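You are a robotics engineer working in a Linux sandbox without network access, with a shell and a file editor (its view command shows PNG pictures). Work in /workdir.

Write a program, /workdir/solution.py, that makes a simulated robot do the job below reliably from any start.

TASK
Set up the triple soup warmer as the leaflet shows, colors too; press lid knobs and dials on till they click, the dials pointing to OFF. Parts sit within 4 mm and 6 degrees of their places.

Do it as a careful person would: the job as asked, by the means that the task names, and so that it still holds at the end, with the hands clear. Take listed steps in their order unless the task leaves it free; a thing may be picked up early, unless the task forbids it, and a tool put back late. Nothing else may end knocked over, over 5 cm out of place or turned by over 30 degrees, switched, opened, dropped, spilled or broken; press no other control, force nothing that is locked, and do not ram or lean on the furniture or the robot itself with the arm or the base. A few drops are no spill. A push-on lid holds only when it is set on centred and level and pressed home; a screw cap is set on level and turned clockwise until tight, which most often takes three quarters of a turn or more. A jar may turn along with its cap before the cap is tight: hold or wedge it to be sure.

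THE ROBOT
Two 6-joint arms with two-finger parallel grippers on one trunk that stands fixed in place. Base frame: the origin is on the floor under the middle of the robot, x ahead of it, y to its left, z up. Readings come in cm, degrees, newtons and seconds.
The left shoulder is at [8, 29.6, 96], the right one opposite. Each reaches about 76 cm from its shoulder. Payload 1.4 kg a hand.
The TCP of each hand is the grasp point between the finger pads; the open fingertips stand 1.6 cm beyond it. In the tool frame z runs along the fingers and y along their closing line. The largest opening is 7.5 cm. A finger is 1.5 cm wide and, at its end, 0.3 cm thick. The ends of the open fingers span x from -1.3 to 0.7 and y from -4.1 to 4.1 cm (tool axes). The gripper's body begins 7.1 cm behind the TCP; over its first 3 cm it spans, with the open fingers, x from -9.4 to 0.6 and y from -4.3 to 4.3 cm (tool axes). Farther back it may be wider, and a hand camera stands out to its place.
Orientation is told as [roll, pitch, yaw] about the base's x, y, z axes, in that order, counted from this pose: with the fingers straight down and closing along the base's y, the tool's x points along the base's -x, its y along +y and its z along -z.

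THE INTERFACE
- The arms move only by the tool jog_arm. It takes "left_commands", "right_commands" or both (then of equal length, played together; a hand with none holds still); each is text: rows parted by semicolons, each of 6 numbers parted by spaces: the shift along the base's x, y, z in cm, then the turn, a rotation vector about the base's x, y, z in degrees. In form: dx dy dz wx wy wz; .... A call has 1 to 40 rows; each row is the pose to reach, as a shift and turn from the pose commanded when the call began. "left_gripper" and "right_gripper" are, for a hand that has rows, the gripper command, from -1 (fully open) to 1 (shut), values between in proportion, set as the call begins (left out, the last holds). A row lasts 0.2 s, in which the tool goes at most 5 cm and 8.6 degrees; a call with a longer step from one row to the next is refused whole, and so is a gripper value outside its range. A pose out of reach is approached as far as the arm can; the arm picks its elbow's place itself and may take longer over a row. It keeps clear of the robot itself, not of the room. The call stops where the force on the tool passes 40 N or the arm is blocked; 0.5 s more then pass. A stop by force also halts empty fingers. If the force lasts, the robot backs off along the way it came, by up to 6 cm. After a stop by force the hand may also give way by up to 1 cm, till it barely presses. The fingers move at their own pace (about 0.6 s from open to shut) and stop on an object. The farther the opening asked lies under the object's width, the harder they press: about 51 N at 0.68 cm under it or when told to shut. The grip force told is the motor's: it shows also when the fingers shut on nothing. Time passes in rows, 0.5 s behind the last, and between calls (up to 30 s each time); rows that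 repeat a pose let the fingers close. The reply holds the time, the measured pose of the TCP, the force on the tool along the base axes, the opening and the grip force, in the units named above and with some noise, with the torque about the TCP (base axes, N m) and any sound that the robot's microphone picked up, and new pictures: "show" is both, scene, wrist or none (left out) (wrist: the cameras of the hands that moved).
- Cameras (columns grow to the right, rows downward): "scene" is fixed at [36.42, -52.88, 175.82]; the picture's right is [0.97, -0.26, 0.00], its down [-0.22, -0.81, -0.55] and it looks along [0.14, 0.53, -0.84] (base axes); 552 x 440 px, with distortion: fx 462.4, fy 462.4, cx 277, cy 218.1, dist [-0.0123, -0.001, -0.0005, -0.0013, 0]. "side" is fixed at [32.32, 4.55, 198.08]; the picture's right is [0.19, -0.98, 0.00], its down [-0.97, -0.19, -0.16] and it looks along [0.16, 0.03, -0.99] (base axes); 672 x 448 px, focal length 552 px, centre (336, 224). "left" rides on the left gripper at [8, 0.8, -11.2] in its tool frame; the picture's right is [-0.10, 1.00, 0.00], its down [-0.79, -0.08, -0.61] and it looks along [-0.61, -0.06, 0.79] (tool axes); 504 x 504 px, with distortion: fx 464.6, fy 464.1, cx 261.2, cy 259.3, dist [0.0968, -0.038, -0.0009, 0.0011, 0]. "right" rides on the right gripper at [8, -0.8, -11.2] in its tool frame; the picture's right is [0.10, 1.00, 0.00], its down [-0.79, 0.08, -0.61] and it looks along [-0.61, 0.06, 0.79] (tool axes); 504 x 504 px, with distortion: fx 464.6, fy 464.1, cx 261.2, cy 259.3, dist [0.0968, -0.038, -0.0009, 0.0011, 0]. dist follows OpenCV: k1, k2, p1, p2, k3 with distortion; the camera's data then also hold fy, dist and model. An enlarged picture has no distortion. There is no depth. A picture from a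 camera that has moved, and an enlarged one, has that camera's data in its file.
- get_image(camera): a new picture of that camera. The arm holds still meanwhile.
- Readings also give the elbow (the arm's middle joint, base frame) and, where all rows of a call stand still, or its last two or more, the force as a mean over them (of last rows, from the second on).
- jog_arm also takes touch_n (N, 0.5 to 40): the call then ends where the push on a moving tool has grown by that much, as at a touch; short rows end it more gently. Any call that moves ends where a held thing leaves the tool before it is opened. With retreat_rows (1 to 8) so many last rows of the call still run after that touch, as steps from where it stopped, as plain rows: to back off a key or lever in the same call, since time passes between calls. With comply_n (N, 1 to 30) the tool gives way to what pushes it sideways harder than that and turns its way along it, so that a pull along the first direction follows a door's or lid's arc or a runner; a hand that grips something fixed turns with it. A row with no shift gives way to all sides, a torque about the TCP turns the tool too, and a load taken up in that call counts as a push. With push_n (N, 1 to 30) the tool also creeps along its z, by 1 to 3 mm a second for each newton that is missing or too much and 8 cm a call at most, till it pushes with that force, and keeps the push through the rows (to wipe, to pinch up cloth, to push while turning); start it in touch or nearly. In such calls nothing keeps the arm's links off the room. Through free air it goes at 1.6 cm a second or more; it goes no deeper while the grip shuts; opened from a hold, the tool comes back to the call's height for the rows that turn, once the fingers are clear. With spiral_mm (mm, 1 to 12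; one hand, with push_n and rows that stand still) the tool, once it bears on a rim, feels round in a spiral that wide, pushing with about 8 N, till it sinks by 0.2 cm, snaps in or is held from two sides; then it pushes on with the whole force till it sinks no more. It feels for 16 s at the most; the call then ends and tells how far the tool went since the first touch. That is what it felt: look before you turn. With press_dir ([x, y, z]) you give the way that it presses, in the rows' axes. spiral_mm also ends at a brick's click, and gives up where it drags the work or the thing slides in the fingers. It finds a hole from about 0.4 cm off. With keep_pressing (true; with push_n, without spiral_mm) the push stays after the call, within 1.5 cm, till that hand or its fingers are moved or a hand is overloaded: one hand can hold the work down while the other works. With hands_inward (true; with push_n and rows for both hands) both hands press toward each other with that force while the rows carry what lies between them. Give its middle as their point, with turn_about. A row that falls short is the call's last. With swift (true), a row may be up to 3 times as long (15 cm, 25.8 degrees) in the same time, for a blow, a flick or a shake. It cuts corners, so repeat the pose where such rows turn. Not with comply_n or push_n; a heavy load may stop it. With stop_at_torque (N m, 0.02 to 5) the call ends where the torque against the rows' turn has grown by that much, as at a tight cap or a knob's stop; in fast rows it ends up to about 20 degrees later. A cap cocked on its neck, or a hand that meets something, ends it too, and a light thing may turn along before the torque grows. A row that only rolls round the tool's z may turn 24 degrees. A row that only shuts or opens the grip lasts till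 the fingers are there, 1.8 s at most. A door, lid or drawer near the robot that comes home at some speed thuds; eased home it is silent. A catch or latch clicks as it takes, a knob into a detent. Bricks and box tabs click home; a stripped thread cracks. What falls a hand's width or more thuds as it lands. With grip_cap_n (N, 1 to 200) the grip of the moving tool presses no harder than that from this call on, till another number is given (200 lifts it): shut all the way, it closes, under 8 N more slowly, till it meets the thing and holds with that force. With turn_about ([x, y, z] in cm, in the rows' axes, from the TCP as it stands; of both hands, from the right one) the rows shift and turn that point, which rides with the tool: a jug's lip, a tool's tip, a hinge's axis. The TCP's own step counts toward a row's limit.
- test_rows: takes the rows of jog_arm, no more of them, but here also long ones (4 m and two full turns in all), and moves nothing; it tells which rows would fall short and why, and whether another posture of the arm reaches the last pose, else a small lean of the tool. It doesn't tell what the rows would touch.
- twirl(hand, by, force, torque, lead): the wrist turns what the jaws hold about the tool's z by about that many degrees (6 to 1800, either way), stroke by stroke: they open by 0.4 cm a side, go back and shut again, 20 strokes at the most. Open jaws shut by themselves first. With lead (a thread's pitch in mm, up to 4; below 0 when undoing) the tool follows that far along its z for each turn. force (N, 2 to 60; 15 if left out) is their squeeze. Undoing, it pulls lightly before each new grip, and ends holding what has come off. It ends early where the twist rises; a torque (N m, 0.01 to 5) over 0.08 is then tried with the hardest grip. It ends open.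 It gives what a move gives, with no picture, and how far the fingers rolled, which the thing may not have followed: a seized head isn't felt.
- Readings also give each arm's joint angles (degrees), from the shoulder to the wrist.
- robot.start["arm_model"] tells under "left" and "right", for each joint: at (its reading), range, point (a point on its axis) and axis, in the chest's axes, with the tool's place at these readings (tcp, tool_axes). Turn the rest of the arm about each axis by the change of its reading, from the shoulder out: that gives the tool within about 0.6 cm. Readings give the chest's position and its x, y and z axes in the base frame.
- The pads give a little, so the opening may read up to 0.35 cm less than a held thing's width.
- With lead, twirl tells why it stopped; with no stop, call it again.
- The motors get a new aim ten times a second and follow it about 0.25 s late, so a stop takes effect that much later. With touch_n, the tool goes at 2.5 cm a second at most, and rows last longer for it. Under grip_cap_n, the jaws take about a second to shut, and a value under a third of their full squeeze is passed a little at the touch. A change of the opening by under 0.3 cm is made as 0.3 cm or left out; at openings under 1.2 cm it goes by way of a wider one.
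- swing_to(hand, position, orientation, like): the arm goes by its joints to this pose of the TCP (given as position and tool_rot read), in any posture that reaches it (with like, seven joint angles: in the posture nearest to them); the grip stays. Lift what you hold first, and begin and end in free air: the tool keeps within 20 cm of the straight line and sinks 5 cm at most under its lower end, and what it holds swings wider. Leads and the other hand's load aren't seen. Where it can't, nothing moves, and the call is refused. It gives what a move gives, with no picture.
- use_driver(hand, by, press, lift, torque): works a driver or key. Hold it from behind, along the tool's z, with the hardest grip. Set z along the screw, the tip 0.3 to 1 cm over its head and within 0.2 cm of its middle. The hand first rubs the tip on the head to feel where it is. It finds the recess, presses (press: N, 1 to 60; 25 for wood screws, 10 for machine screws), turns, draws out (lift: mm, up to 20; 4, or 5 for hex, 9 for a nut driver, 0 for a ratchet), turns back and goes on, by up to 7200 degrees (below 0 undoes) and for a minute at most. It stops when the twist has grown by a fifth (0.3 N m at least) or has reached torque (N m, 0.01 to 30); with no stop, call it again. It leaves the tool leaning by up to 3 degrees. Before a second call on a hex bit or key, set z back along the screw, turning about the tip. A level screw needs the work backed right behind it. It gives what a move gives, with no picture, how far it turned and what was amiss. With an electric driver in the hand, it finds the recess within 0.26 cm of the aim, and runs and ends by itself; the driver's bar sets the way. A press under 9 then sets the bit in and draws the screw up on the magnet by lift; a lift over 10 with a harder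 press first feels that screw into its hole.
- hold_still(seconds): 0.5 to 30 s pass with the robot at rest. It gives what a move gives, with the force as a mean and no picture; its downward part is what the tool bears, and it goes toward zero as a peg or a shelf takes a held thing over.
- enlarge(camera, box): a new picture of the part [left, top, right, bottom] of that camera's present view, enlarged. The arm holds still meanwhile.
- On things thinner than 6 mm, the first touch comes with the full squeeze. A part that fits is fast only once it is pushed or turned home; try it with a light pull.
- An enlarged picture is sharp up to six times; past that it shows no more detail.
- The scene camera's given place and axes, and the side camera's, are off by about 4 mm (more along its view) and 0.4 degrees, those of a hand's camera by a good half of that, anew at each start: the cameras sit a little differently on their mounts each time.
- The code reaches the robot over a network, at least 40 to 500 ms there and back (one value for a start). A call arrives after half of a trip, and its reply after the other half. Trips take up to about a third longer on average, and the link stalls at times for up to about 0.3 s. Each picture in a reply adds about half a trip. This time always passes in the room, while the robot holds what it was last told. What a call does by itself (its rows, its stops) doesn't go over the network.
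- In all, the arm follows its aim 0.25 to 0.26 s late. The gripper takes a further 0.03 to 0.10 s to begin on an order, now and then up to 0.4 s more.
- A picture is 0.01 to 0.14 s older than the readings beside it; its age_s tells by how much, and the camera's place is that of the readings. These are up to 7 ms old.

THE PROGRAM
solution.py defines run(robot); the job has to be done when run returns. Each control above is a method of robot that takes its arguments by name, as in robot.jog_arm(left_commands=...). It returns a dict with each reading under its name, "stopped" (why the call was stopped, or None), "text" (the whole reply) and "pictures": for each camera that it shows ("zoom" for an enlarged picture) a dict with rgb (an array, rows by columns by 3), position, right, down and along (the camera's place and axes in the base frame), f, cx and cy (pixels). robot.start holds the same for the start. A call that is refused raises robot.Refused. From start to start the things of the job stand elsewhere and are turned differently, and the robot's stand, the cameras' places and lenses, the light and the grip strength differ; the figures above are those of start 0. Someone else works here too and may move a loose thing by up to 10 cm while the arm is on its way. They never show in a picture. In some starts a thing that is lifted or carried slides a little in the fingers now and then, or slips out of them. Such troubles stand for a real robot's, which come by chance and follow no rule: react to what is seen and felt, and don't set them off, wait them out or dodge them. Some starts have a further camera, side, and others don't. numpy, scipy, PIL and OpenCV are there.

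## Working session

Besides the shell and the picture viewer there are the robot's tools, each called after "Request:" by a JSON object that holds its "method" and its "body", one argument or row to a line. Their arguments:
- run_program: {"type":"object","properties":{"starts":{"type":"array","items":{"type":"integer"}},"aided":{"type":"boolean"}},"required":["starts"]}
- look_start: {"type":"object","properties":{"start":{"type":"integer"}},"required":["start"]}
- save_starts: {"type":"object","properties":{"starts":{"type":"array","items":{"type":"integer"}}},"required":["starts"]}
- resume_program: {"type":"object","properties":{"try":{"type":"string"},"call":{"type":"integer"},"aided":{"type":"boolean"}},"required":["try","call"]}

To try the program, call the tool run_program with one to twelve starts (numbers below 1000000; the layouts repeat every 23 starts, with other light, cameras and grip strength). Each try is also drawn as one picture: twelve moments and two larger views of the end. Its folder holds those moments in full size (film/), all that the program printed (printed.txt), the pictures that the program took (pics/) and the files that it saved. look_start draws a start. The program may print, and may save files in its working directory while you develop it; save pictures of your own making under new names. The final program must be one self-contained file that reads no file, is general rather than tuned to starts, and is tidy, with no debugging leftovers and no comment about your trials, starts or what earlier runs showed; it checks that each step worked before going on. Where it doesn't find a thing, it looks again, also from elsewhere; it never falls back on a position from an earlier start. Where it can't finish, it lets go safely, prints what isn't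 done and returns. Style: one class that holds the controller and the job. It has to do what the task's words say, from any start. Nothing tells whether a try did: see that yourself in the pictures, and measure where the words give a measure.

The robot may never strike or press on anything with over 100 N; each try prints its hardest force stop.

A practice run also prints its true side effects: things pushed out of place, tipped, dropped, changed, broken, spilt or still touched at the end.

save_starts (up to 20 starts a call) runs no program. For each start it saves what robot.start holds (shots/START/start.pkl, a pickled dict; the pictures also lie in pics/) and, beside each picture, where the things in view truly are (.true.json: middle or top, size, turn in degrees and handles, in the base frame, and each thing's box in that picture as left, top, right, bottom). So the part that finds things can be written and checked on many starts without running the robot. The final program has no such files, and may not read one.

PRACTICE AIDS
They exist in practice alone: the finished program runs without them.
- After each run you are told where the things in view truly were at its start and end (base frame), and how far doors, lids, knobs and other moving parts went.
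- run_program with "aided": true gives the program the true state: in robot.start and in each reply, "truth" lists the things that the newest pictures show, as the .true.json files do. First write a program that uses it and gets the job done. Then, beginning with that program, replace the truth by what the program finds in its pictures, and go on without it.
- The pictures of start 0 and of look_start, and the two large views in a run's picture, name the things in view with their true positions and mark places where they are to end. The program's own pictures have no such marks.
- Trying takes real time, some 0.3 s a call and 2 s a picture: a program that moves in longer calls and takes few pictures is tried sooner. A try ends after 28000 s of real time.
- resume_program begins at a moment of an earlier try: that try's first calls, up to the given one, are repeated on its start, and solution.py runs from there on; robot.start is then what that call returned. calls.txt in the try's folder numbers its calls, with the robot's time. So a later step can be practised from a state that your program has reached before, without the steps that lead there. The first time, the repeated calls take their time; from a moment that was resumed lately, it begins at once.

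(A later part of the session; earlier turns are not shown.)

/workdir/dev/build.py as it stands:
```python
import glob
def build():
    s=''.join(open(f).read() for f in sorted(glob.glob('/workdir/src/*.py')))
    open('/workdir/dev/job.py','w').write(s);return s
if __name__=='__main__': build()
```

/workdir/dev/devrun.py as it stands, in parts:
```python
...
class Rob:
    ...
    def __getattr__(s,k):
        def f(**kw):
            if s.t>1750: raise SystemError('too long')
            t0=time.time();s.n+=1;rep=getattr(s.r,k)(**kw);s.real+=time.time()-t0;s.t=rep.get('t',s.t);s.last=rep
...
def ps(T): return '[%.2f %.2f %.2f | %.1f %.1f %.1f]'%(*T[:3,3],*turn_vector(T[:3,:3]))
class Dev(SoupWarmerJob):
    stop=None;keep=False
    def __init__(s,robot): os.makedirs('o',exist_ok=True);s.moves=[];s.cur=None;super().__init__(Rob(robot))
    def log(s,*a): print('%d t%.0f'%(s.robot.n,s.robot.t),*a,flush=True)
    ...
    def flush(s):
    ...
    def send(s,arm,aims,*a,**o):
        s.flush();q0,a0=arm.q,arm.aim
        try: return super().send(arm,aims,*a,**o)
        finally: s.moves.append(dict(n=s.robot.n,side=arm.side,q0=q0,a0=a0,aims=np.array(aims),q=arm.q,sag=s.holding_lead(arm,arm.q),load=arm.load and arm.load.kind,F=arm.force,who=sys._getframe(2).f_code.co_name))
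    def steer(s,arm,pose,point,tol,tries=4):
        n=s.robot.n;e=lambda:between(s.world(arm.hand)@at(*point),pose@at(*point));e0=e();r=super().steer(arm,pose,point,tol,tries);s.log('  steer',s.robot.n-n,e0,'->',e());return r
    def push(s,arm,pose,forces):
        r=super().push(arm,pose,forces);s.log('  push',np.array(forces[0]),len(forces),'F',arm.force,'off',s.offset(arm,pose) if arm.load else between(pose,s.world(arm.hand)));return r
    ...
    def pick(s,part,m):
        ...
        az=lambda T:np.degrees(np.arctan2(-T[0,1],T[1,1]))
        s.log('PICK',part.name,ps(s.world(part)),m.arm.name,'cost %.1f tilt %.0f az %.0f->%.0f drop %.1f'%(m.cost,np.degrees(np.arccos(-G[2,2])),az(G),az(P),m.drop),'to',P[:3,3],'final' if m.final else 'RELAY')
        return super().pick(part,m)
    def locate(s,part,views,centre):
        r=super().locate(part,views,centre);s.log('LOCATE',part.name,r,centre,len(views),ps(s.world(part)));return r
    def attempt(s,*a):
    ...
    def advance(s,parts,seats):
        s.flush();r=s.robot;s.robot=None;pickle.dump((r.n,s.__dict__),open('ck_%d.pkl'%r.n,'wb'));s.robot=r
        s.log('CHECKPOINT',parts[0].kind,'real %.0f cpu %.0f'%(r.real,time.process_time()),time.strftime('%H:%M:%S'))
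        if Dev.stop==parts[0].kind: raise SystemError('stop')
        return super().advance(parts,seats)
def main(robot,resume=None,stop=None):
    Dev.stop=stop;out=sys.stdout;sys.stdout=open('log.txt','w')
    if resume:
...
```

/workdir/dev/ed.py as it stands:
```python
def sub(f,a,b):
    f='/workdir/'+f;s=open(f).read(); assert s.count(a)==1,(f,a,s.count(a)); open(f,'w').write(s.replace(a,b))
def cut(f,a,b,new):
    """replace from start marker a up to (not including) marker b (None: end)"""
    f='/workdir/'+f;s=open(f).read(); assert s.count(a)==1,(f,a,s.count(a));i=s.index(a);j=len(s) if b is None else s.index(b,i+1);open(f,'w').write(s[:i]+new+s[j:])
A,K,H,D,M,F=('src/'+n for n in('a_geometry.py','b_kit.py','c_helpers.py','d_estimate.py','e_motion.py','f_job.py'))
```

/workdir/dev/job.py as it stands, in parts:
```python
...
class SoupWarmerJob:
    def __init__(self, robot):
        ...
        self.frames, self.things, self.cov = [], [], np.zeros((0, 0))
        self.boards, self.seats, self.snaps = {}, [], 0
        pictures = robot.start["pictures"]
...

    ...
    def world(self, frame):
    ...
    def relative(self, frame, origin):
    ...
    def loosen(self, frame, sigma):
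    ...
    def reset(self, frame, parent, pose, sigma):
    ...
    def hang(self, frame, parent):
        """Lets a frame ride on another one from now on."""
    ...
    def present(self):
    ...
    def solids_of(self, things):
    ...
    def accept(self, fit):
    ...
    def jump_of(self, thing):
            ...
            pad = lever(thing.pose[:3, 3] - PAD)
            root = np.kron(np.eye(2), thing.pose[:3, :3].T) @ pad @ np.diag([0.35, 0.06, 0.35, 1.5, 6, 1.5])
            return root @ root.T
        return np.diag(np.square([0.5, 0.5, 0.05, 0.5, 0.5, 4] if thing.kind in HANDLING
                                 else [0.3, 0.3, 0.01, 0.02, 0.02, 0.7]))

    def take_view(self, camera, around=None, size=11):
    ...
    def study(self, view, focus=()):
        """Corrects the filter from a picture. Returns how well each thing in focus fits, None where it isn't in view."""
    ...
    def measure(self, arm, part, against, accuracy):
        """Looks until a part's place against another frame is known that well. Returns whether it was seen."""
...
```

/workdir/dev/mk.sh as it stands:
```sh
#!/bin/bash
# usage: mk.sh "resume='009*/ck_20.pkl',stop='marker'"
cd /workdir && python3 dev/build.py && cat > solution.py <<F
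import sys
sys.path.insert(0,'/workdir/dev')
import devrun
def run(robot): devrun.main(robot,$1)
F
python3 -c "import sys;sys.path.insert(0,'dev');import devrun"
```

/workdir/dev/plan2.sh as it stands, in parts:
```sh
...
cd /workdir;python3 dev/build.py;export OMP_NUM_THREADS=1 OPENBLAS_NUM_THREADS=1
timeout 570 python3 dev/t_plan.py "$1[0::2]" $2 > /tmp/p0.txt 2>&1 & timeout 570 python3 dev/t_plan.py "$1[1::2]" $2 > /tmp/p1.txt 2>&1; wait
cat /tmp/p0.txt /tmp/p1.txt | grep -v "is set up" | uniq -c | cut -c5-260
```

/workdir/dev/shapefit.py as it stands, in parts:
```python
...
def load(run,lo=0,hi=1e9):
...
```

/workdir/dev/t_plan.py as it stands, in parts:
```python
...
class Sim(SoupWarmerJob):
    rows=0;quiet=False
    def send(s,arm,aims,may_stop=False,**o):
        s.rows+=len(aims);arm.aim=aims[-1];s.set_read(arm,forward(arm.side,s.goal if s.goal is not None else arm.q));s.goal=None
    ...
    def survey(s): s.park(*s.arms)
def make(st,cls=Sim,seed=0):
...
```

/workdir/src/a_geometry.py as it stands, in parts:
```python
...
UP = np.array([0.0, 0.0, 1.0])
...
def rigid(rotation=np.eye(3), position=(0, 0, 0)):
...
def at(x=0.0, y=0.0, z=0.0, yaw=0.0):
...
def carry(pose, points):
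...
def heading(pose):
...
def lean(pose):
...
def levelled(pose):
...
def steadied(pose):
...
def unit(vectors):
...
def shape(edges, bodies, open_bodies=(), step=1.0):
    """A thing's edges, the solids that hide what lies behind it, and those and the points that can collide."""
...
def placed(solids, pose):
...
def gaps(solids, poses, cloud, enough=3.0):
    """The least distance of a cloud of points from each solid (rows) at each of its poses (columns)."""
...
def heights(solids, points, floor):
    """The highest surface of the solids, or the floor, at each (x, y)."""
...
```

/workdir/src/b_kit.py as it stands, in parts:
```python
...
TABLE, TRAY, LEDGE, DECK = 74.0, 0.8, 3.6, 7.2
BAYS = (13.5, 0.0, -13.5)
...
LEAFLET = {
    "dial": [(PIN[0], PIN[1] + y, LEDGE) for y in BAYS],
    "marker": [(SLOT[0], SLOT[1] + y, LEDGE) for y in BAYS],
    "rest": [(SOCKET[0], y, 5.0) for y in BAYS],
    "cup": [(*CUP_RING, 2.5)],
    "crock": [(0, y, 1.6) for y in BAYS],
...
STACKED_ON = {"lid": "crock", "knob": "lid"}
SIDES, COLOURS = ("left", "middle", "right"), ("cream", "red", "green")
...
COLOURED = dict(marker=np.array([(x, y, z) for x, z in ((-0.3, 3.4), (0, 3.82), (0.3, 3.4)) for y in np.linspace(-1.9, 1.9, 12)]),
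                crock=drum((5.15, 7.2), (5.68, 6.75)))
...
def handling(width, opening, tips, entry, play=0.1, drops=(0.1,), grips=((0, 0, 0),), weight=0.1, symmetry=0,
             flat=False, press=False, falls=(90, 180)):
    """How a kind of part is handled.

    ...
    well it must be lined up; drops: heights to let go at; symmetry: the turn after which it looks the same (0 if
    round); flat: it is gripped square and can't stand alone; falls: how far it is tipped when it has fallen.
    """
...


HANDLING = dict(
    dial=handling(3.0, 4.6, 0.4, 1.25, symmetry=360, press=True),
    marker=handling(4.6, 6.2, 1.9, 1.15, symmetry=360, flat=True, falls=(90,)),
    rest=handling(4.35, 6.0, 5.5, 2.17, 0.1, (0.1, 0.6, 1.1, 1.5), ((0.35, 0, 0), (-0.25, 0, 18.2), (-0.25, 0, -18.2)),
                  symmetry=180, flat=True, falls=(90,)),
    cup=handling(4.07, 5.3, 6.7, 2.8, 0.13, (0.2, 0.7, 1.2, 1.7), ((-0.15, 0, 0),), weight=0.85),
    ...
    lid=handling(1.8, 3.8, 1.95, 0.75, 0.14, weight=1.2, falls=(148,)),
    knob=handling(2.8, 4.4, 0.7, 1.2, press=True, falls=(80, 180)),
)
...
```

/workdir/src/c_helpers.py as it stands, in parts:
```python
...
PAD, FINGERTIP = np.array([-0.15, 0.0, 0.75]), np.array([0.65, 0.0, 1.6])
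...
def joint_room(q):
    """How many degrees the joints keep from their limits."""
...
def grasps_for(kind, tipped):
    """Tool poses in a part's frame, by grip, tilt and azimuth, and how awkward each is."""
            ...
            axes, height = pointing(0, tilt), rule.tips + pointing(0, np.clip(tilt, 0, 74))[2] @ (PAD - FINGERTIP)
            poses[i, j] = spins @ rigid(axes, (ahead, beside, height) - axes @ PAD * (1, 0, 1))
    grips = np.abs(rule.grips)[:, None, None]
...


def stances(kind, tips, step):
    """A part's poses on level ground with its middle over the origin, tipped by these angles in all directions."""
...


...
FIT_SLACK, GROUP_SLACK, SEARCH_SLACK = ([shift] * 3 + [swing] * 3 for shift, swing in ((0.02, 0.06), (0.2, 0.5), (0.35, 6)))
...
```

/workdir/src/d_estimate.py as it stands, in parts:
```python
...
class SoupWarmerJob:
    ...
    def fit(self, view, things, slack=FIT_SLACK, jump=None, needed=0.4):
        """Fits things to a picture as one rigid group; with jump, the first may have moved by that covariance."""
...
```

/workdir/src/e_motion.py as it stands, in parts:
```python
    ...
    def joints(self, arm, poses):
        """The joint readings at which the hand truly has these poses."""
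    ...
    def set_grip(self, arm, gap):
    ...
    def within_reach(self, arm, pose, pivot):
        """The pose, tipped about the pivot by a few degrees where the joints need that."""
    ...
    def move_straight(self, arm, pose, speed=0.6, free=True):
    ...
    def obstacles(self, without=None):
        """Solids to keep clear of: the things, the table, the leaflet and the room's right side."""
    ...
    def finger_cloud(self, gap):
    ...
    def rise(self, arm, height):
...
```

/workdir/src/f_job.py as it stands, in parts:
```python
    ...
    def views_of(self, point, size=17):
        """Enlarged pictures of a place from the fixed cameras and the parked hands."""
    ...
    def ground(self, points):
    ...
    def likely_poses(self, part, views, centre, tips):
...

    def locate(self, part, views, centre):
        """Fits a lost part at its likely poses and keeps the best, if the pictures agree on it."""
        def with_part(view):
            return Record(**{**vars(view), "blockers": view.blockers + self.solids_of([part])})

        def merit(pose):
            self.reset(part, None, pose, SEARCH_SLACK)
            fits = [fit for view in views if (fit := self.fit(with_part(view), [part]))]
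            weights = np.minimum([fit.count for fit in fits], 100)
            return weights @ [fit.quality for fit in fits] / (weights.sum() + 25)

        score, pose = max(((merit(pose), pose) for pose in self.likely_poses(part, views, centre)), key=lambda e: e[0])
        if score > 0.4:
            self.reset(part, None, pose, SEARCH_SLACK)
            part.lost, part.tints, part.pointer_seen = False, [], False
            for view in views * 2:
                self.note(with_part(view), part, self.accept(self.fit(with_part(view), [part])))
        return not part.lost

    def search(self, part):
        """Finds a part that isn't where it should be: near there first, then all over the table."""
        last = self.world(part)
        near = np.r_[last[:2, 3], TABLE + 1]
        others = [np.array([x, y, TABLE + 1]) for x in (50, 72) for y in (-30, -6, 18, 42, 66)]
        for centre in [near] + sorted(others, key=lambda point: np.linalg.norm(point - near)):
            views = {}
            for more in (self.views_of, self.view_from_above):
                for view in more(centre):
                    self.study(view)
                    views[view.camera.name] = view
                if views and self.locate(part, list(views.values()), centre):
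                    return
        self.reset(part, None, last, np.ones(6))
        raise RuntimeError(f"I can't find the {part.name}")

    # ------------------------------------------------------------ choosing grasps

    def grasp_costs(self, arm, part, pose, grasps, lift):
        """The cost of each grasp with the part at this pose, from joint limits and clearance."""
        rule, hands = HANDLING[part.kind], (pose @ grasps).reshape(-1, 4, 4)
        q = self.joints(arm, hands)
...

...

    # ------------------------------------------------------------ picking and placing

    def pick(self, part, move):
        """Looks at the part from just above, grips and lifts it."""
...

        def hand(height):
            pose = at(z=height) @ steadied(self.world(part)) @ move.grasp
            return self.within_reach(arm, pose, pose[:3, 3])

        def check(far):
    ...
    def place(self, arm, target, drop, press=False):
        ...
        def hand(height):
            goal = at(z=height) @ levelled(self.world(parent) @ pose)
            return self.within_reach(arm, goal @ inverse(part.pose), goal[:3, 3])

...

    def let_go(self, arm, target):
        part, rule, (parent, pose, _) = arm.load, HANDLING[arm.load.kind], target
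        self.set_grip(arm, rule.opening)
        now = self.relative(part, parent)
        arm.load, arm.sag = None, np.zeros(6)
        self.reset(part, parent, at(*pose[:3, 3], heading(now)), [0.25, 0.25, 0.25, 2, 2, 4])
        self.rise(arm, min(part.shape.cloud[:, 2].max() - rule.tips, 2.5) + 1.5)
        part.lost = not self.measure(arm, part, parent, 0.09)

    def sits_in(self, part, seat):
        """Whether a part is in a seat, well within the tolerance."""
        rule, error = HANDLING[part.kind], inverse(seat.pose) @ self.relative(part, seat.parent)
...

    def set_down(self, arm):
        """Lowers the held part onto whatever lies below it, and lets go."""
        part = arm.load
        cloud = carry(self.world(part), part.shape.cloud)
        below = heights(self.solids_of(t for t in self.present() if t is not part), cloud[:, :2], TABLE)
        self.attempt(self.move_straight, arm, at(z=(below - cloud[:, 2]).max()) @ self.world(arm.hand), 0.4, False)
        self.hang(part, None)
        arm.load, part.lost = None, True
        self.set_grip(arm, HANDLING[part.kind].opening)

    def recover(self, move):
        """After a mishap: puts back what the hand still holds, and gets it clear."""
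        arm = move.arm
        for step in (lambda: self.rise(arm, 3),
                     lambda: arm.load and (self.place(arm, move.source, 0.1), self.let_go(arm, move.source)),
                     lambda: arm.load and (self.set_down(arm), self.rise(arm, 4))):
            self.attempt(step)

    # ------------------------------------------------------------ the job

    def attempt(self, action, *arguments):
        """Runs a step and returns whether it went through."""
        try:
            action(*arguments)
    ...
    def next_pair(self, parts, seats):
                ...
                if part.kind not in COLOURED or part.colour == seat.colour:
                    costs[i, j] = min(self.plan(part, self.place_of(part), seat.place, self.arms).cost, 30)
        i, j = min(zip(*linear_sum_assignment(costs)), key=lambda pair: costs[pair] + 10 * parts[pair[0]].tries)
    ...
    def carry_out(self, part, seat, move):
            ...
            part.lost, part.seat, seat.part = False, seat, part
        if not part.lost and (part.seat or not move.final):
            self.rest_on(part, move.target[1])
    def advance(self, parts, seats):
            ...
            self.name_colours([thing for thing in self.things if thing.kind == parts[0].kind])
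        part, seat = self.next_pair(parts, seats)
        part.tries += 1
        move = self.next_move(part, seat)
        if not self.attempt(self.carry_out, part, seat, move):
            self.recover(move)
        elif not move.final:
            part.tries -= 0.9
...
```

```bash
cd /workdir/dev && python3 - <<'E'
from ed import *
cut(F,"    def locate(","    # ------------------------------------------------------------ choosing grasps",'''    def locate(self, part, views, centre):
        """Fits a lost part at its likely poses, level or lying first and then leaning. Returns whether one fits."""
        def with_part(view):
            return Record(**{**vars(view), "blockers": view.blockers + self.solids_of([part])})

        def merit(pose):
            self.reset(part, None, pose, SEARCH_SLACK)
            fits = [fit for view in views if (fit := self.fit(with_part(view), [part]))]
            weights = np.minimum([fit.count for fit in fits], 100)
            return weights @ [fit.quality for fit in fits] / (weights.sum() + 25)

        score, best = 0.4, None
        for tips in ((0, *HANDLING[part.kind].falls), range(12, 175, 13)):
            for pose in self.likely_poses(part, views, centre, tips) if score < 0.6 else ():
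                score, best = max((score, best), (merit(pose), pose), key=lambda entry: entry[0])
        if best is None:
            return False
        self.reset(part, None, best, SEARCH_SLACK)
        for view in views * 2:
            self.accept(self.fit(with_part(view), [part]))
        return True

    def confirm(self, part):
        """Takes new pictures of where a part is believed to be. Returns whether most of them show it there."""
        part.lost, part.tints, part.pointer_seen = False, [], False
        self.loosen(part, GROUP_SLACK)
        middle = carry(self.world(part), part.shape.cloud.mean(0))
        results = [self.study(view, [part])[0] for view in self.views_of(middle, 12)]
        part.lost = results.count(False) > results.count(True)
        return not part.lost

    def search(self, part):
        """Finds a part that isn't where it should be: near there first, then all over the table."""
        last = self.world(part)
        near = np.r_[last[:2, 3], TABLE + 1]
        others = [np.array([x, y, TABLE + 1]) for x in (50, 72) for y in (-30, -6, 18, 42, 66)]
        for centre in [near] + sorted(others, key=lambda point: np.linalg.norm(point - near)):
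            views = {}
            for more in (self.views_of, self.view_from_above):
                for view in more(centre):
                    self.study(view)
                    views[view.camera.name] = view
                if views and self.locate(part, list(views.values()), centre) and self.confirm(part):
                    return
        self.reset(part, None, last, np.ones(6))
        raise RuntimeError(f"I can't find the {part.name}")

''')
cut(F,"    def grasp_costs(","    # ------------------------------------------------------------ picking and placing",'''    def grasp_costs(self, arm, part, pose, tipped, lift):
        """The cost of each grasp with the part at this pose, from joint limits and clearance."""
        rule, grasps = HANDLING[part.kind], grasps_for(part.kind, tipped)[0]
        key = arm.name, id(part), pose.tobytes(), tipped, lift
        if key not in self.known_costs:
            hands = (pose @ grasps).reshape(-1, 4, 4)
            q = self.joints(arm, hands)
            room = np.minimum(joint_room(q), joint_room(self.joints(arm, at(z=lift) @ hands)))
            costs, usable = np.full(len(hands), np.inf), (room > 2) & (tipped | (np.abs(q[:, 5]) < 85))
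            hands, q, room, solids = hands[usable], q[usable], room[usable], self.obstacles(part)
            fingers = gaps(solids, hands, self.finger_cloud(rule.opening), 1.2)
            body = gaps(solids, hands, arm.cloud, 2.2)
            cost = (np.maximum(0, 14 - room) ** 2 / 80 + (np.maximum(0, 70 - q[:, 2]) / 20) ** 2
                    + (q[:, 5] / 55) ** 2 + ((q[:, 4] - 90) / 35) ** 2
                    + 2 * ((1.2 - fingers) ** 2).sum(0) + 1.5 * ((2.2 - body) ** 2).sum(0))
            costs[usable] = np.where((fingers.min(0) > 0.1) & (body.min(0) > 0.35), cost, np.inf)
            self.known_costs[key] = costs.reshape(grasps.shape[:-2])
        return self.known_costs[key]

    def plan(self, part, source, target):
        """The cheapest way for one hand to take a part from one place to another; places are (parent, pose, depth)."""
        rule, best = HANDLING[part.kind], Record(cost=np.inf)
        start, end = (steadied(self.world(parent) @ pose) for parent, pose, _ in (source, target))
        tipped = max(lean(start), lean(end)) > 1
        grasps, awkwardness = grasps_for(part.kind, tipped)
        turns = (0, 180) if rule.symmetry == 180 else (0,)
        free = not rule.symmetry or tipped and not rule.flat
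        for arm in self.arms:
            taking = self.grasp_costs(arm, part, start, tipped, source[2] + 1) + awkwardness
            for drop, spin in [(d, s) for d in (rule.drops if target[2] else (0.05,)) for s in turns]:
                if taking.min() + drop >= best.cost:
                    break
                above = at(z=drop) @ end @ at(yaw=spin)
                putting = self.grasp_costs(arm, part, above, tipped, target[2] + 1.5 - drop) + 1.5 * drop
                total = taking + (putting.min(2, keepdims=True) if free else putting)
                index = np.unravel_index(total.argmin(), total.shape)
                if total[index] < best.cost:
                    extra = 360 / total.shape[2] * (putting[index[:2]].argmin() - index[2]) if free else spin
                    best = Record(cost=total[index], arm=arm, grasp=grasps[index], drop=drop, source=source,
                                  target=(target[0], target[1] @ at(yaw=extra), target[2]), final=False)
        return best

    def place_of(self, part):
        """Where a part is, and how deep it sits in what surrounds it."""
        if part.parent is None:
            return None, part.pose, max(0, -self.headroom(part))
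        return part.parent, part.pose, 0 if part.parent.kind == "tray" else HANDLING[part.kind].entry

    def headroom(self, part):
        """How far a part is above what lies below it, wells counted as covered."""
        cloud = carry(self.world(part), part.shape.cloud)
        return (cloud[:, 2] - heights(self.solids_of(t for t in self.present() if t is not part), cloud[:, :2], TABLE)).min()

    def free_spots(self, part, near, stance=np.eye(4)):
        """Places where a part can be set down for a while, well apart and the nearest to a point first."""
        rule, cloud = HANDLING[part.kind], carry(stance, part.shape.cloud)
        if rule.flat and lean(stance) < 1:
            return [(*part.home, rule.entry)]
        foot = np.abs(cloud[cloud[:, 2] < (0.1 if lean(stance) < 1 else 1.5), :2]).max() + 0.4
        spots, half = [], np.array([14, 13.5])
        grid = np.mgrid[-1:1:15j, -1:1:15j].reshape(2, -1).T * (half - min(foot, 2.1))
        poses = np.array([at(x, y, TRAY) for x, y in grid[(half - np.abs(grid)).max(1) > foot - 0.01]])
        for tray in (board for board in self.boards.values() if board.kind == "tray"):
            solids = [s for t in self.present() if t is not part and t is not tray for s in placed(t.shape.bulk, self.world(t))]
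            clear = gaps(solids, self.world(tray) @ poses, cloud, 2.5).min(0)
            spots += [(np.linalg.norm(carry(self.world(tray), pose[:3, 3])[:2] - near[:2]) - 4 * room, tray, pose @ stance)
                      for pose, room in zip(poses, clear) if room > 0.7]
        chosen = []
        for _, tray, pose in sorted(spots, key=lambda spot: spot[0]):
            if all(other is not tray or np.linalg.norm(pose[:2, 3] - taken[:2, 3]) > 3.5 for other, taken, _ in chosen):
                chosen.append((tray, pose, 0))
        return chosen

    def next_move(self, part, seat):
        """Straight to the seat if a hand can do that well, else by way of a spot on a tray."""
        source, target = self.place_of(part), seat.place
        best = self.plan(part, source, target)
        best.final, total = True, best.cost
        for tray, pose, depth in self.free_spots(part, WITHIN_BOTH_REACHES)[:4] if total > 9 else ():
            for spin in heading(self.relative(seat.parent, tray)) + np.array([-40, 0, 40]) if part.kind == "dial" else (0,):
                stop = tray, pose @ at(yaw=spin), depth
                onward = self.plan(part, stop, target).cost + 3
                if onward < total and (first := self.plan(part, source, stop)).cost + onward < total:
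                    best, total = first, first.cost + onward
        return best

    def righting_move(self, part):
        """The first of the moves that stand a fallen part up; it may have to be laid down nearer, or turned, before."""
        source, here = self.place_of(part), self.world(part)[:3, 3]
        front = np.array([30, np.clip(here[1], -20, 55)])
        upright = self.free_spots(part, here)[:2] + self.free_spots(part, front)[:3]
        best = min((self.plan(part, source, spot) for spot in upright), key=lambda move: move.cost)
        if best.cost < 14:
            return best
        lying = [spot for stance in stances(part.kind, HANDLING[part.kind].falls[:1], 30)
                 for spot in self.free_spots(part, front, stance)[:2]]
        to_go = np.array([min(self.plan(part, spot, other).cost for other in upright) + 4 for spot in lying])
        to_go = (np.array([[0 if other is spot else self.plan(part, spot, other).cost + 4 for other in lying]
                           for spot in lying]) + to_go).min(1)
        moves = [(best.cost, best)] + [((move := self.plan(part, source, spot)).cost + rest, move)
                                       for spot, rest in zip(lying, to_go) if np.isfinite(rest)]
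        return min(moves, key=lambda entry: entry[0])[1]

''')
sub(K,"PARKS = ","WITHIN_BOTH_REACHES = np.array([30, 10])\nPARKS = ")
sub(F,'''        def hand(height):
            pose = at(z=height) @ steadied(self.world(part)) @ move.grasp
            return self.within_reach(arm, pose, pose[:3, 3])
''','''        def hand(distance):
            pose = steadied(self.world(part)) @ move.grasp
            pose = at(*distance * self.way_out(part, pose)) @ pose
            return self.within_reach(arm, pose, pose[:3, 3])
''')
sub(F,'''    def pick(self, part, move):''','''    def way_out(self, part, hand):
        """The way that open fingers come off a part: out of the mouth from a rim, else up as far as the pads allow."""
        return steadied(self.world(part))[:3, 2] if part.kind == "crock" else unit(UP - hand[2, 1] * hand[:3, 1])

    def withdraw(self, arm, part):
        """Takes the open fingers off a part."""
        hand, distance = self.world(arm.hand), min(part.shape.cloud[:, 2].max() - HANDLING[part.kind].tips, 2.5) + 1.5
        if lean(self.world(part)) > 8:
            self.move_straight(arm, at(*distance * self.way_out(part, hand)) @ hand)
        else:
            self.rise(arm, distance)

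    def pick(self, part, move):''')
sub(F,"goal = at(z=height) @ levelled(self.world(parent) @ pose)","goal = at(z=height) @ steadied(self.world(parent) @ pose)")
cut(F,"    def let_go(","    def sits_in(",'''    def let_go(self, arm, target):
        """Opens the fingers on a part that is at its target, withdraws them and looks where it has settled."""
        part, (parent, pose, _) = arm.load, target
        self.set_grip(arm, HANDLING[part.kind].opening)
        settled = pose if lean(pose) > 4 else at(*pose[:3, 3], heading(self.relative(part, parent)))
        arm.load, arm.sag = None, np.zeros(6)
        self.reset(part, parent, settled, [0.25, 0.25, 0.25, 2, 2, 4])
        self.withdraw(arm, part)
        part.lost = not self.measure(arm, part, parent, 0.09)

''')
cut(F,"    def set_down(","    # ------------------------------------------------------------ the job",'''    def set_down(self, arm):
        """Lowers the held part onto whatever lies below it, and lets go."""
        part = arm.load
        self.attempt(self.move_straight, arm, at(z=-max(0, self.headroom(part))) @ self.world(arm.hand), 0.4, False)
        self.hang(part, None)
        arm.load, part.lost = None, True
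        self.set_grip(arm, HANDLING[part.kind].opening)
        self.withdraw(arm, part)

    def put_back(self, arm, place):
        self.rise(arm, 3)
        self.place(arm, place, 0.1)
        self.let_go(arm, place)

    def recover(self, part, move):
        """After a mishap: puts back what the hand still holds, and gets the fingers clear."""
        arm = move.arm
        if arm.load is None:
            self.attempt(self.withdraw, arm, part)
        elif not self.attempt(self.put_back, arm, move.source) and arm.load:
            self.attempt(self.set_down, arm)

''')
sub(F,"self.plan(part, self.place_of(part), seat.place, self.arms)","self.plan(part, self.place_of(part), seat.place)")
sub(F,'''        if not part.lost and (part.seat or not move.final):''','''        if not part.lost and (part.seat or not move.final and lean(part.pose) < 4):''')
sub(F,'''        part, seat = self.next_pair(parts, seats)
        part.tries += 1
        move = self.next_move(part, seat)
        if not self.attempt(self.carry_out, part, seat, move):
            self.recover(move)
''','''        self.known_costs = {}
        part, seat = self.next_pair(parts, seats)
        part.tries += 1
        move = self.righting_move(part) if lean(self.world(part)) > 4 else self.next_move(part, seat)
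        if not np.isfinite(move.cost):
            part.lost = True
            raise RuntimeError(f"no hand can take the {part.name} to its place")
        if not self.attempt(self.carry_out, part, seat, move):
            self.recover(part, move)
''')
sub(D,"self.boards, self.seats, self.snaps = {}, [], 0","self.boards, self.seats, self.snaps, self.known_costs = {}, [], 0, {}")
sub(D,'''        return np.diag(np.square([0.5, 0.5, 0.05, 0.5, 0.5, 4] if thing.kind in HANDLING
                                 else [0.3, 0.3, 0.01, 0.02, 0.02, 0.7]))
''','''        else:
            sigma = [0.5, 0.5, 0.05, 0.5, 0.5, 4] if thing.kind in HANDLING else [0.3, 0.3, 0.01, 0.02, 0.02, 0.7]
            root = np.kron(np.eye(2), self.world(thing)[:3, :3].T) @ np.diag(sigma)
        return root @ root.T
''')
sub(D,'''1.5, 6, 1.5])
            return root @ root.T
''','''1.5, 6, 1.5])
''')
sub(K,"marker=handling(4.6, 6.2, 1.9, 1.15, symmetry=360,","marker=handling(4.6, 6.2, 1.9, 1.15, grips=((0, 0, 0), (-0.7, 0, 0)), symmetry=360,")
sub('dev/t_plan.py',"def send(s,arm,aims,may_stop=False,**o)","def send(s,arm,aims,**o)")
E
cd ..; dev/mk.sh ""; python3 dev/t_plan.py "[4,16]"
```

```text
The warmer is set up.
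4 diL28/4 diR36/5 diL38/7 maL18/1 maL30/2 maL28/3 reL54/2 reL60/2 reL64/6d0.6 cuL62/7d1.2 crL40/2 crL56/3 crL64/4 liR56/4 liL60/6 li*R38/0 liL42/1 knL40/1 knL46/2 knL52/3 rows 2113 49s
The warmer is set up.
16 diR36/5 diR52/6 diL30/8 maL20/1 maL28/2 maL36/2 reL54/2 reL58/2 reL62/5 cuL60/6d0.7 crL38/2 crL50/3 crL64/4 liR56/3 liL62/8 li*R40/1 liL40/1 knL40/1 knL46/2 knL52/3 rows 2129 53s
```

```bash
cd /workdir/dev && python3 - <<'E'
from ed import *
sub(K,"grips=((0, 0, 0), (-0.7, 0, 0)), symmetry=360, flat=True, falls=(90,)),","grips=((0, 0, 0), (-0.7, 0, 0), (0.7, 0, 0)),\n                    symmetry=360, flat=True, falls=(90,)),")
E
cd ..; cat > dev/t_right.py <<'E'
"""Kinematic dry run of righting. usage: kind n [tip]"""
import sys;sys.path.insert(0,'/workdir/dev')
from t_plan import *
def setup(st,kind,rng):
    J=make(st);J.survey();W=J.boards['warmer']
    for k in LEAFLET:
        below=[s.part for s in J.seats if s.kind==STACKED_ON.get(k)] or [W]*3
        seats=[Record(kind=k,parent=p,pose=at(*spot),colour=c,bay=b,part=None,place=(p,at(*spot),HANDLING[k].entry)) for p,spot,c,b in zip(below,LEAFLET[k],COLOURS,BAYS)]
        J.seats+=seats;parts=[t for t in J.things if t.kind==k]
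        if k in COLOURED: parts.sort(key=lambda p:COLOURS.index(p.colour))
        skip=rng.integers(len(parts)) if k==kind else -1
        for i,(p,s) in enumerate(zip(parts,seats)):
            if i!=skip: p.parent,p.pose,p.seat,s.part=s.parent,s.pose,s,p
        if k==kind: return J,parts[skip]
class S2(Sim):
    def search(s,part): raise SystemError('gave up')
import t_plan;kind=sys.argv[1]
for n in range(int(sys.argv[2])):
    rng=np.random.default_rng(n);J,part=setup(n%20,kind,rng);J.__class__=S2
    tip=float(sys.argv[3]) if len(sys.argv)>3 else HANDLING[kind].falls[0]
    home=J.world(part)[:2,3];part.lost=True
    while True:
        xy=home+rng.uniform(-10,10,2)*(1.5 if kind=='crock' else 1);S=list(stances(kind,[tip],10));S=S[rng.integers(len(S))];c=carry(at(*xy)@S,part.shape.cloud);g=J.ground(c[:,:2])
        if g.max()<75 and xy[0]>41+3*(kind=='crock') and xy[0]<72 and -33<xy[1]<68: break
    part.parent,part.pose,part.lost=None,at(*xy,(g-c[:,2]).max())@S,False;z=part.pose[:3,2];t0=time.time();msg=''
    try: J.do_step(kind)
    except SystemError as e: msg=e
    print(n,xy.round(0),'top toward %.0f'%np.degrees(np.arctan2(z[1],z[0])),' '.join(J.out),'OK' if part.seat else 'FAIL',msg,'%.0fs'%(time.time()-t0),flush=True)
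E
python3 dev/build.py; (timeout 560 python3 dev/t_right.py knob 10 > /tmp/a.txt 2>&1 &  timeout 560 python3 dev/t_right.py crock 10 > /tmp/b.txt 2>&1; wait); cat /tmp/a.txt /tmp/b.txt
```

```text
0 [ 47. -28.] top toward -134 kn*R15/16 kn*R34/5 knL50/2 OK  89s
no hand can take the knob to its place
1 [ 61. -21.] top toward 175  FAIL gave up 69s
2 [ 49. -12.] top toward 93 kn*R20/7 knL50/2 OK  6s
3 [ 47. -13.] top toward 21 kn*R6/10 knL50/2 OK  5s
4 [52. -9.] top toward -21 kn*L46/9 kn*R34/4 knL52/2 OK  30s
5 [ 58. -18.] top toward -72 kn*R13/11 knL50/2 OK  5s
6 [ 49. -16.] top toward -175 kn*R15/15 kn*R38/5 knL42/1 OK  26s
no hand can take the knob to its place
7 [ 60. -13.] top toward -144  FAIL gave up 21s
8 [ 62. -22.] top toward 113 kn*R27/9 knL54/2 OK  3s
9 [ 48. -12.] top toward -51 kn*R18/5 knL42/1 OK  4s
0 [57. 50.] top toward -140 cr*L79/1 crL48/2 OK  20s
1 [64. 51.] top toward 180 cr*L79/2 crL38/2 OK  19s
2 [53. 66.] top toward -70 cr*L65/4 crL48/2 OK  17s
3 [69. 52.] top toward 110 cr*L77/5 crL46/2 OK  15s
4 [66. 64.] top toward -40 cr*L86/11 crL48/2 OK  12s
5 [72. 67.] top toward -80 cr*L92/6 crL46/2 OK  11s
6 [54. 60.] top toward -140 cr*L79/1 crL38/2 OK  19s
7 [55. 63.] top toward 100 cr*L40/5 crL46/2 OK  17s
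8 [62. 63.] top toward 140 cr*L82/4 crL48/2 OK  15s
9 [45. 68.] top toward -50 cr*L41/3 crL38/2 OK  14s
```

```bash
cd /workdir/dev && python3 - <<'E'
from ed import *
sub(K,"grips=((0, 0, 0), (-0.7, 0, 0), (0.7, 0, 0)),\n                    symmetry=360, flat=True, falls=(90,)),","symmetry=360, flat=True, falls=(90,), shy=0.8),")
sub(K,"symmetry=180, flat=True, falls=(90,)),","symmetry=180, flat=True, falls=(90,), shy=0.45),")
sub(K,"press=True, falls=(80, 180)),","press=True, falls=(80, 180), shy=0.3),")
sub(K,"flat=False, press=False, falls=(90, 180)):","flat=False, press=False, falls=(90, 180), shy=0.0):")
sub(K,"falls: how far it is tipped when it has fallen.","falls: how far it is tipped when it has fallen;\n    shy: how far the pads then stay back from its axis, to keep the fingertips off the ground.")
cut(H,"            poses[i, j] = spins","def stances",'''            pad = ahead - tipped * rule.shy * np.clip(tilt / 40, -1, 1), beside, height
            poses[i, j] = spins @ rigid(axes, pad - axes @ PAD)
    return poses, np.minimum(np.abs(tilts[:, None] - 20) / 30, 2) ** 2 + np.abs(rule.grips)[:, 2, None, None] / 25


''')
E
cd ..; python3 dev/build.py; (timeout 280 python3 dev/t_right.py knob 12 > /tmp/a.txt 2>&1 &  timeout 280 python3 dev/t_right.py dial 8 > /tmp/b.txt 2>&1; wait); cat /tmp/a.txt /tmp/b.txt;  (timeout 280 python3 dev/t_right.py marker 6 > /tmp/a.txt 2>&1 &  timeout 280 python3 dev/t_right.py cup 6 > /tmp/b.txt 2>&1; wait); cat /tmp/a.txt /tmp/b.txt
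```

```text
0 [ 47. -28.] top toward -134 kn*R50/8 knL54/2 OK  12s
1 [ 61. -21.] top toward 175 kn*R50/7 knL52/2 OK  12s
2 [ 49. -12.] top toward 93 kn*R20/5 knL50/2 OK  16s
3 [ 47. -13.] top toward 21 kn*R6/9 knL50/2 OK  16s
4 [52. -9.] top toward -21 kn*R16/11 knL52/2 OK  13s
5 [ 58. -18.] top toward -72 kn*R23/8 knL50/2 OK  13s
6 [ 49. -16.] top toward -175 kn*R66/6 knL46/2 OK  15s
7 [ 60. -13.] top toward -144 kn*R50/7 knL50/2 OK  13s
8 [ 62. -22.] top toward 113 kn*R30/7 knL54/2 OK  12s
9 [ 48. -12.] top toward -51 kn*R27/5 knL42/1 OK  15s
10 [ 48. -12.] top toward -21 kn*R13/6 knL50/2 OK  16s
11 [52. -7.] top toward 41 kn*R47/7 kn*R10/6 knL38/1 OK  80s
0 [ 41. -28.] top toward -140 di*R12/9 di*R68/7 diL46/6 OK  81s
1 [ 55. -21.] top toward 180 di*R13/11 di*R64/7 diL42/5 OK  83s
2 [ 43. -12.] top toward 90 di*R25/8 diR36/3 OK  12s
3 [ 46. -20.] top toward 140 di*R36/9 diR36/3 OK  12s
4 [46. -9.] top toward -30 di*R21/9 diR36/3 OK  16s
5 [ 41. -27.] top toward 100 di*R36/10 diR36/4 OK  15s
6 [ 43. -16.] top toward -170 di*R64/7 diL38/4 OK  15s
7 [ 42. -24.] top toward 100 di*R33/7 diR36/3 OK  5s
0 [42. -1.] top toward -140 ma*L36/6 maL26/2 OK  2s
no hand can take the marker to its place
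1 [50. 22.] top toward -10  FAIL gave up 2s
no hand can take the marker to its place
2 [42. 15.] top toward 90  FAIL gave up 2s
no hand can take the marker to its place
3 [50. -0.] top toward 160  FAIL gave up 2s
no hand can take the marker to its place
4 [48. 15.] top toward 180  FAIL gave up 2s
5 [48. -2.] top toward -20 ma*R12/12 ma*R28/9 maL26/2 OK  5s
0 [52. 45.] top toward 110 cu*L18/12 cuL60/6d0.7 OK  7s
1 [55. 49.] top toward -70 cu*L20/10 cu*L65/4 cuL60/6d0.7 OK  20s
2 [46. 45.] top toward 140 cu*L46/5 cuL60/5d0.7 OK  4s
3 [41. 48.] top toward 60 cu*L20/5 cuL60/5d0.7 OK  4s
4 [48. 52.] top toward -10 cu*L25/13 cuL62/7d1.2 OK  4s
5 [46. 42.] top toward 180 cu*L64/6 cuL60/5d0.7 OK  5s
```

```bash
cd /workdir/dev && python3 - <<'E'
from ed import *
R='dev/devrun.py'
sub(R,"    stop=None;keep=False\n","""    stop=None;keep=False;only=None;drops={};dropping=False
    def do_step(s,kind):
        if not Dev.only or kind in Dev.only: super().do_step(kind)
    def travel(s,arm,pose,gap=None):
        p=arm.load
        s.dropping=bool(p and not hasattr(p,'dropped') and s.luck.random()<Dev.drops.get(p.kind,0))
        if p: p.dropped=True
        return super().travel(arm,pose,gap)
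    def confirm(s,part):
        r=super().confirm(part);s.log('CONFIRM',r,ps(s.world(part)),'lean %.0f'%lean(s.world(part)));return r
    def dump(s,name,*more):
        s.flush();r=s.robot;s.robot=None;s.known_costs={};pickle.dump((r.n,s.__dict__,*more),open('%s_%d.pkl'%(name,r.n),'wb'));s.robot=r
""")
sub(R,"s.moves=[];s.cur=None;","s.moves=[];s.cur=None;s.luck=np.random.default_rng(int(os.getcwd().split('start')[-1].split('_')[0]));")
sub(R,"        s.flush();q0,a0=arm.q,arm.aim\n","""        s.flush();q0,a0=arm.q,arm.aim
        if s.dropping:
            s.dropping=False;k=int(s.luck.uniform(.15,.9)*(len(aims)-3))+1;super().send(arm,aims[:k]);s.log('DROPPING',arm.load.name,k,len(aims),ps(s.world(arm.load)))
            super().send(arm,aims[k:k+3],**{arm.name+'_gripper':float(1-min(7.5,HANDLING[arm.load.kind].opening+1)/3.75)})
            p=arm.load;s.hang(p,None);arm.load,p.lost=None,True;raise RuntimeError('dropped on purpose')
""")
sub(R,"        r=super().locate(part,views,centre);","        s.dump('loc',s.things.index(part),[(v.pic,v.camera,v.blockers) for v in views],centre);r=super().locate(part,views,centre);")
sub(R,"s.flush();r=s.robot;s.robot=None;pickle.dump((r.n,s.__dict__),open('ck_%d.pkl'%r.n,'wb'));s.robot=r\n","s.dump('ck');r=s.robot\n")
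sub(R,"def main(robot,resume=None,stop=None):\n    Dev.stop=stop;","def main(robot,resume=None,stop=None,only=None,drops={},limit=1750):\n    Dev.stop=stop;Dev.only=only;Dev.drops=drops;Rob.limit=limit;")
sub(R,"s.t>1750","s.t>Rob.limit")
sub(R,"'final' if m.final else 'RELAY')","'final' if m.final else 'RELAY','lean %.0f->%.0f'%(lean(s.world(part)),lean(m.target[1])))")
E
cd ..; dev/mk.sh "only=('crock','lid','knob'),drops=dict(crock=.7,lid=.7,knob=.7),limit=1500"
```

```text
(no output)
```

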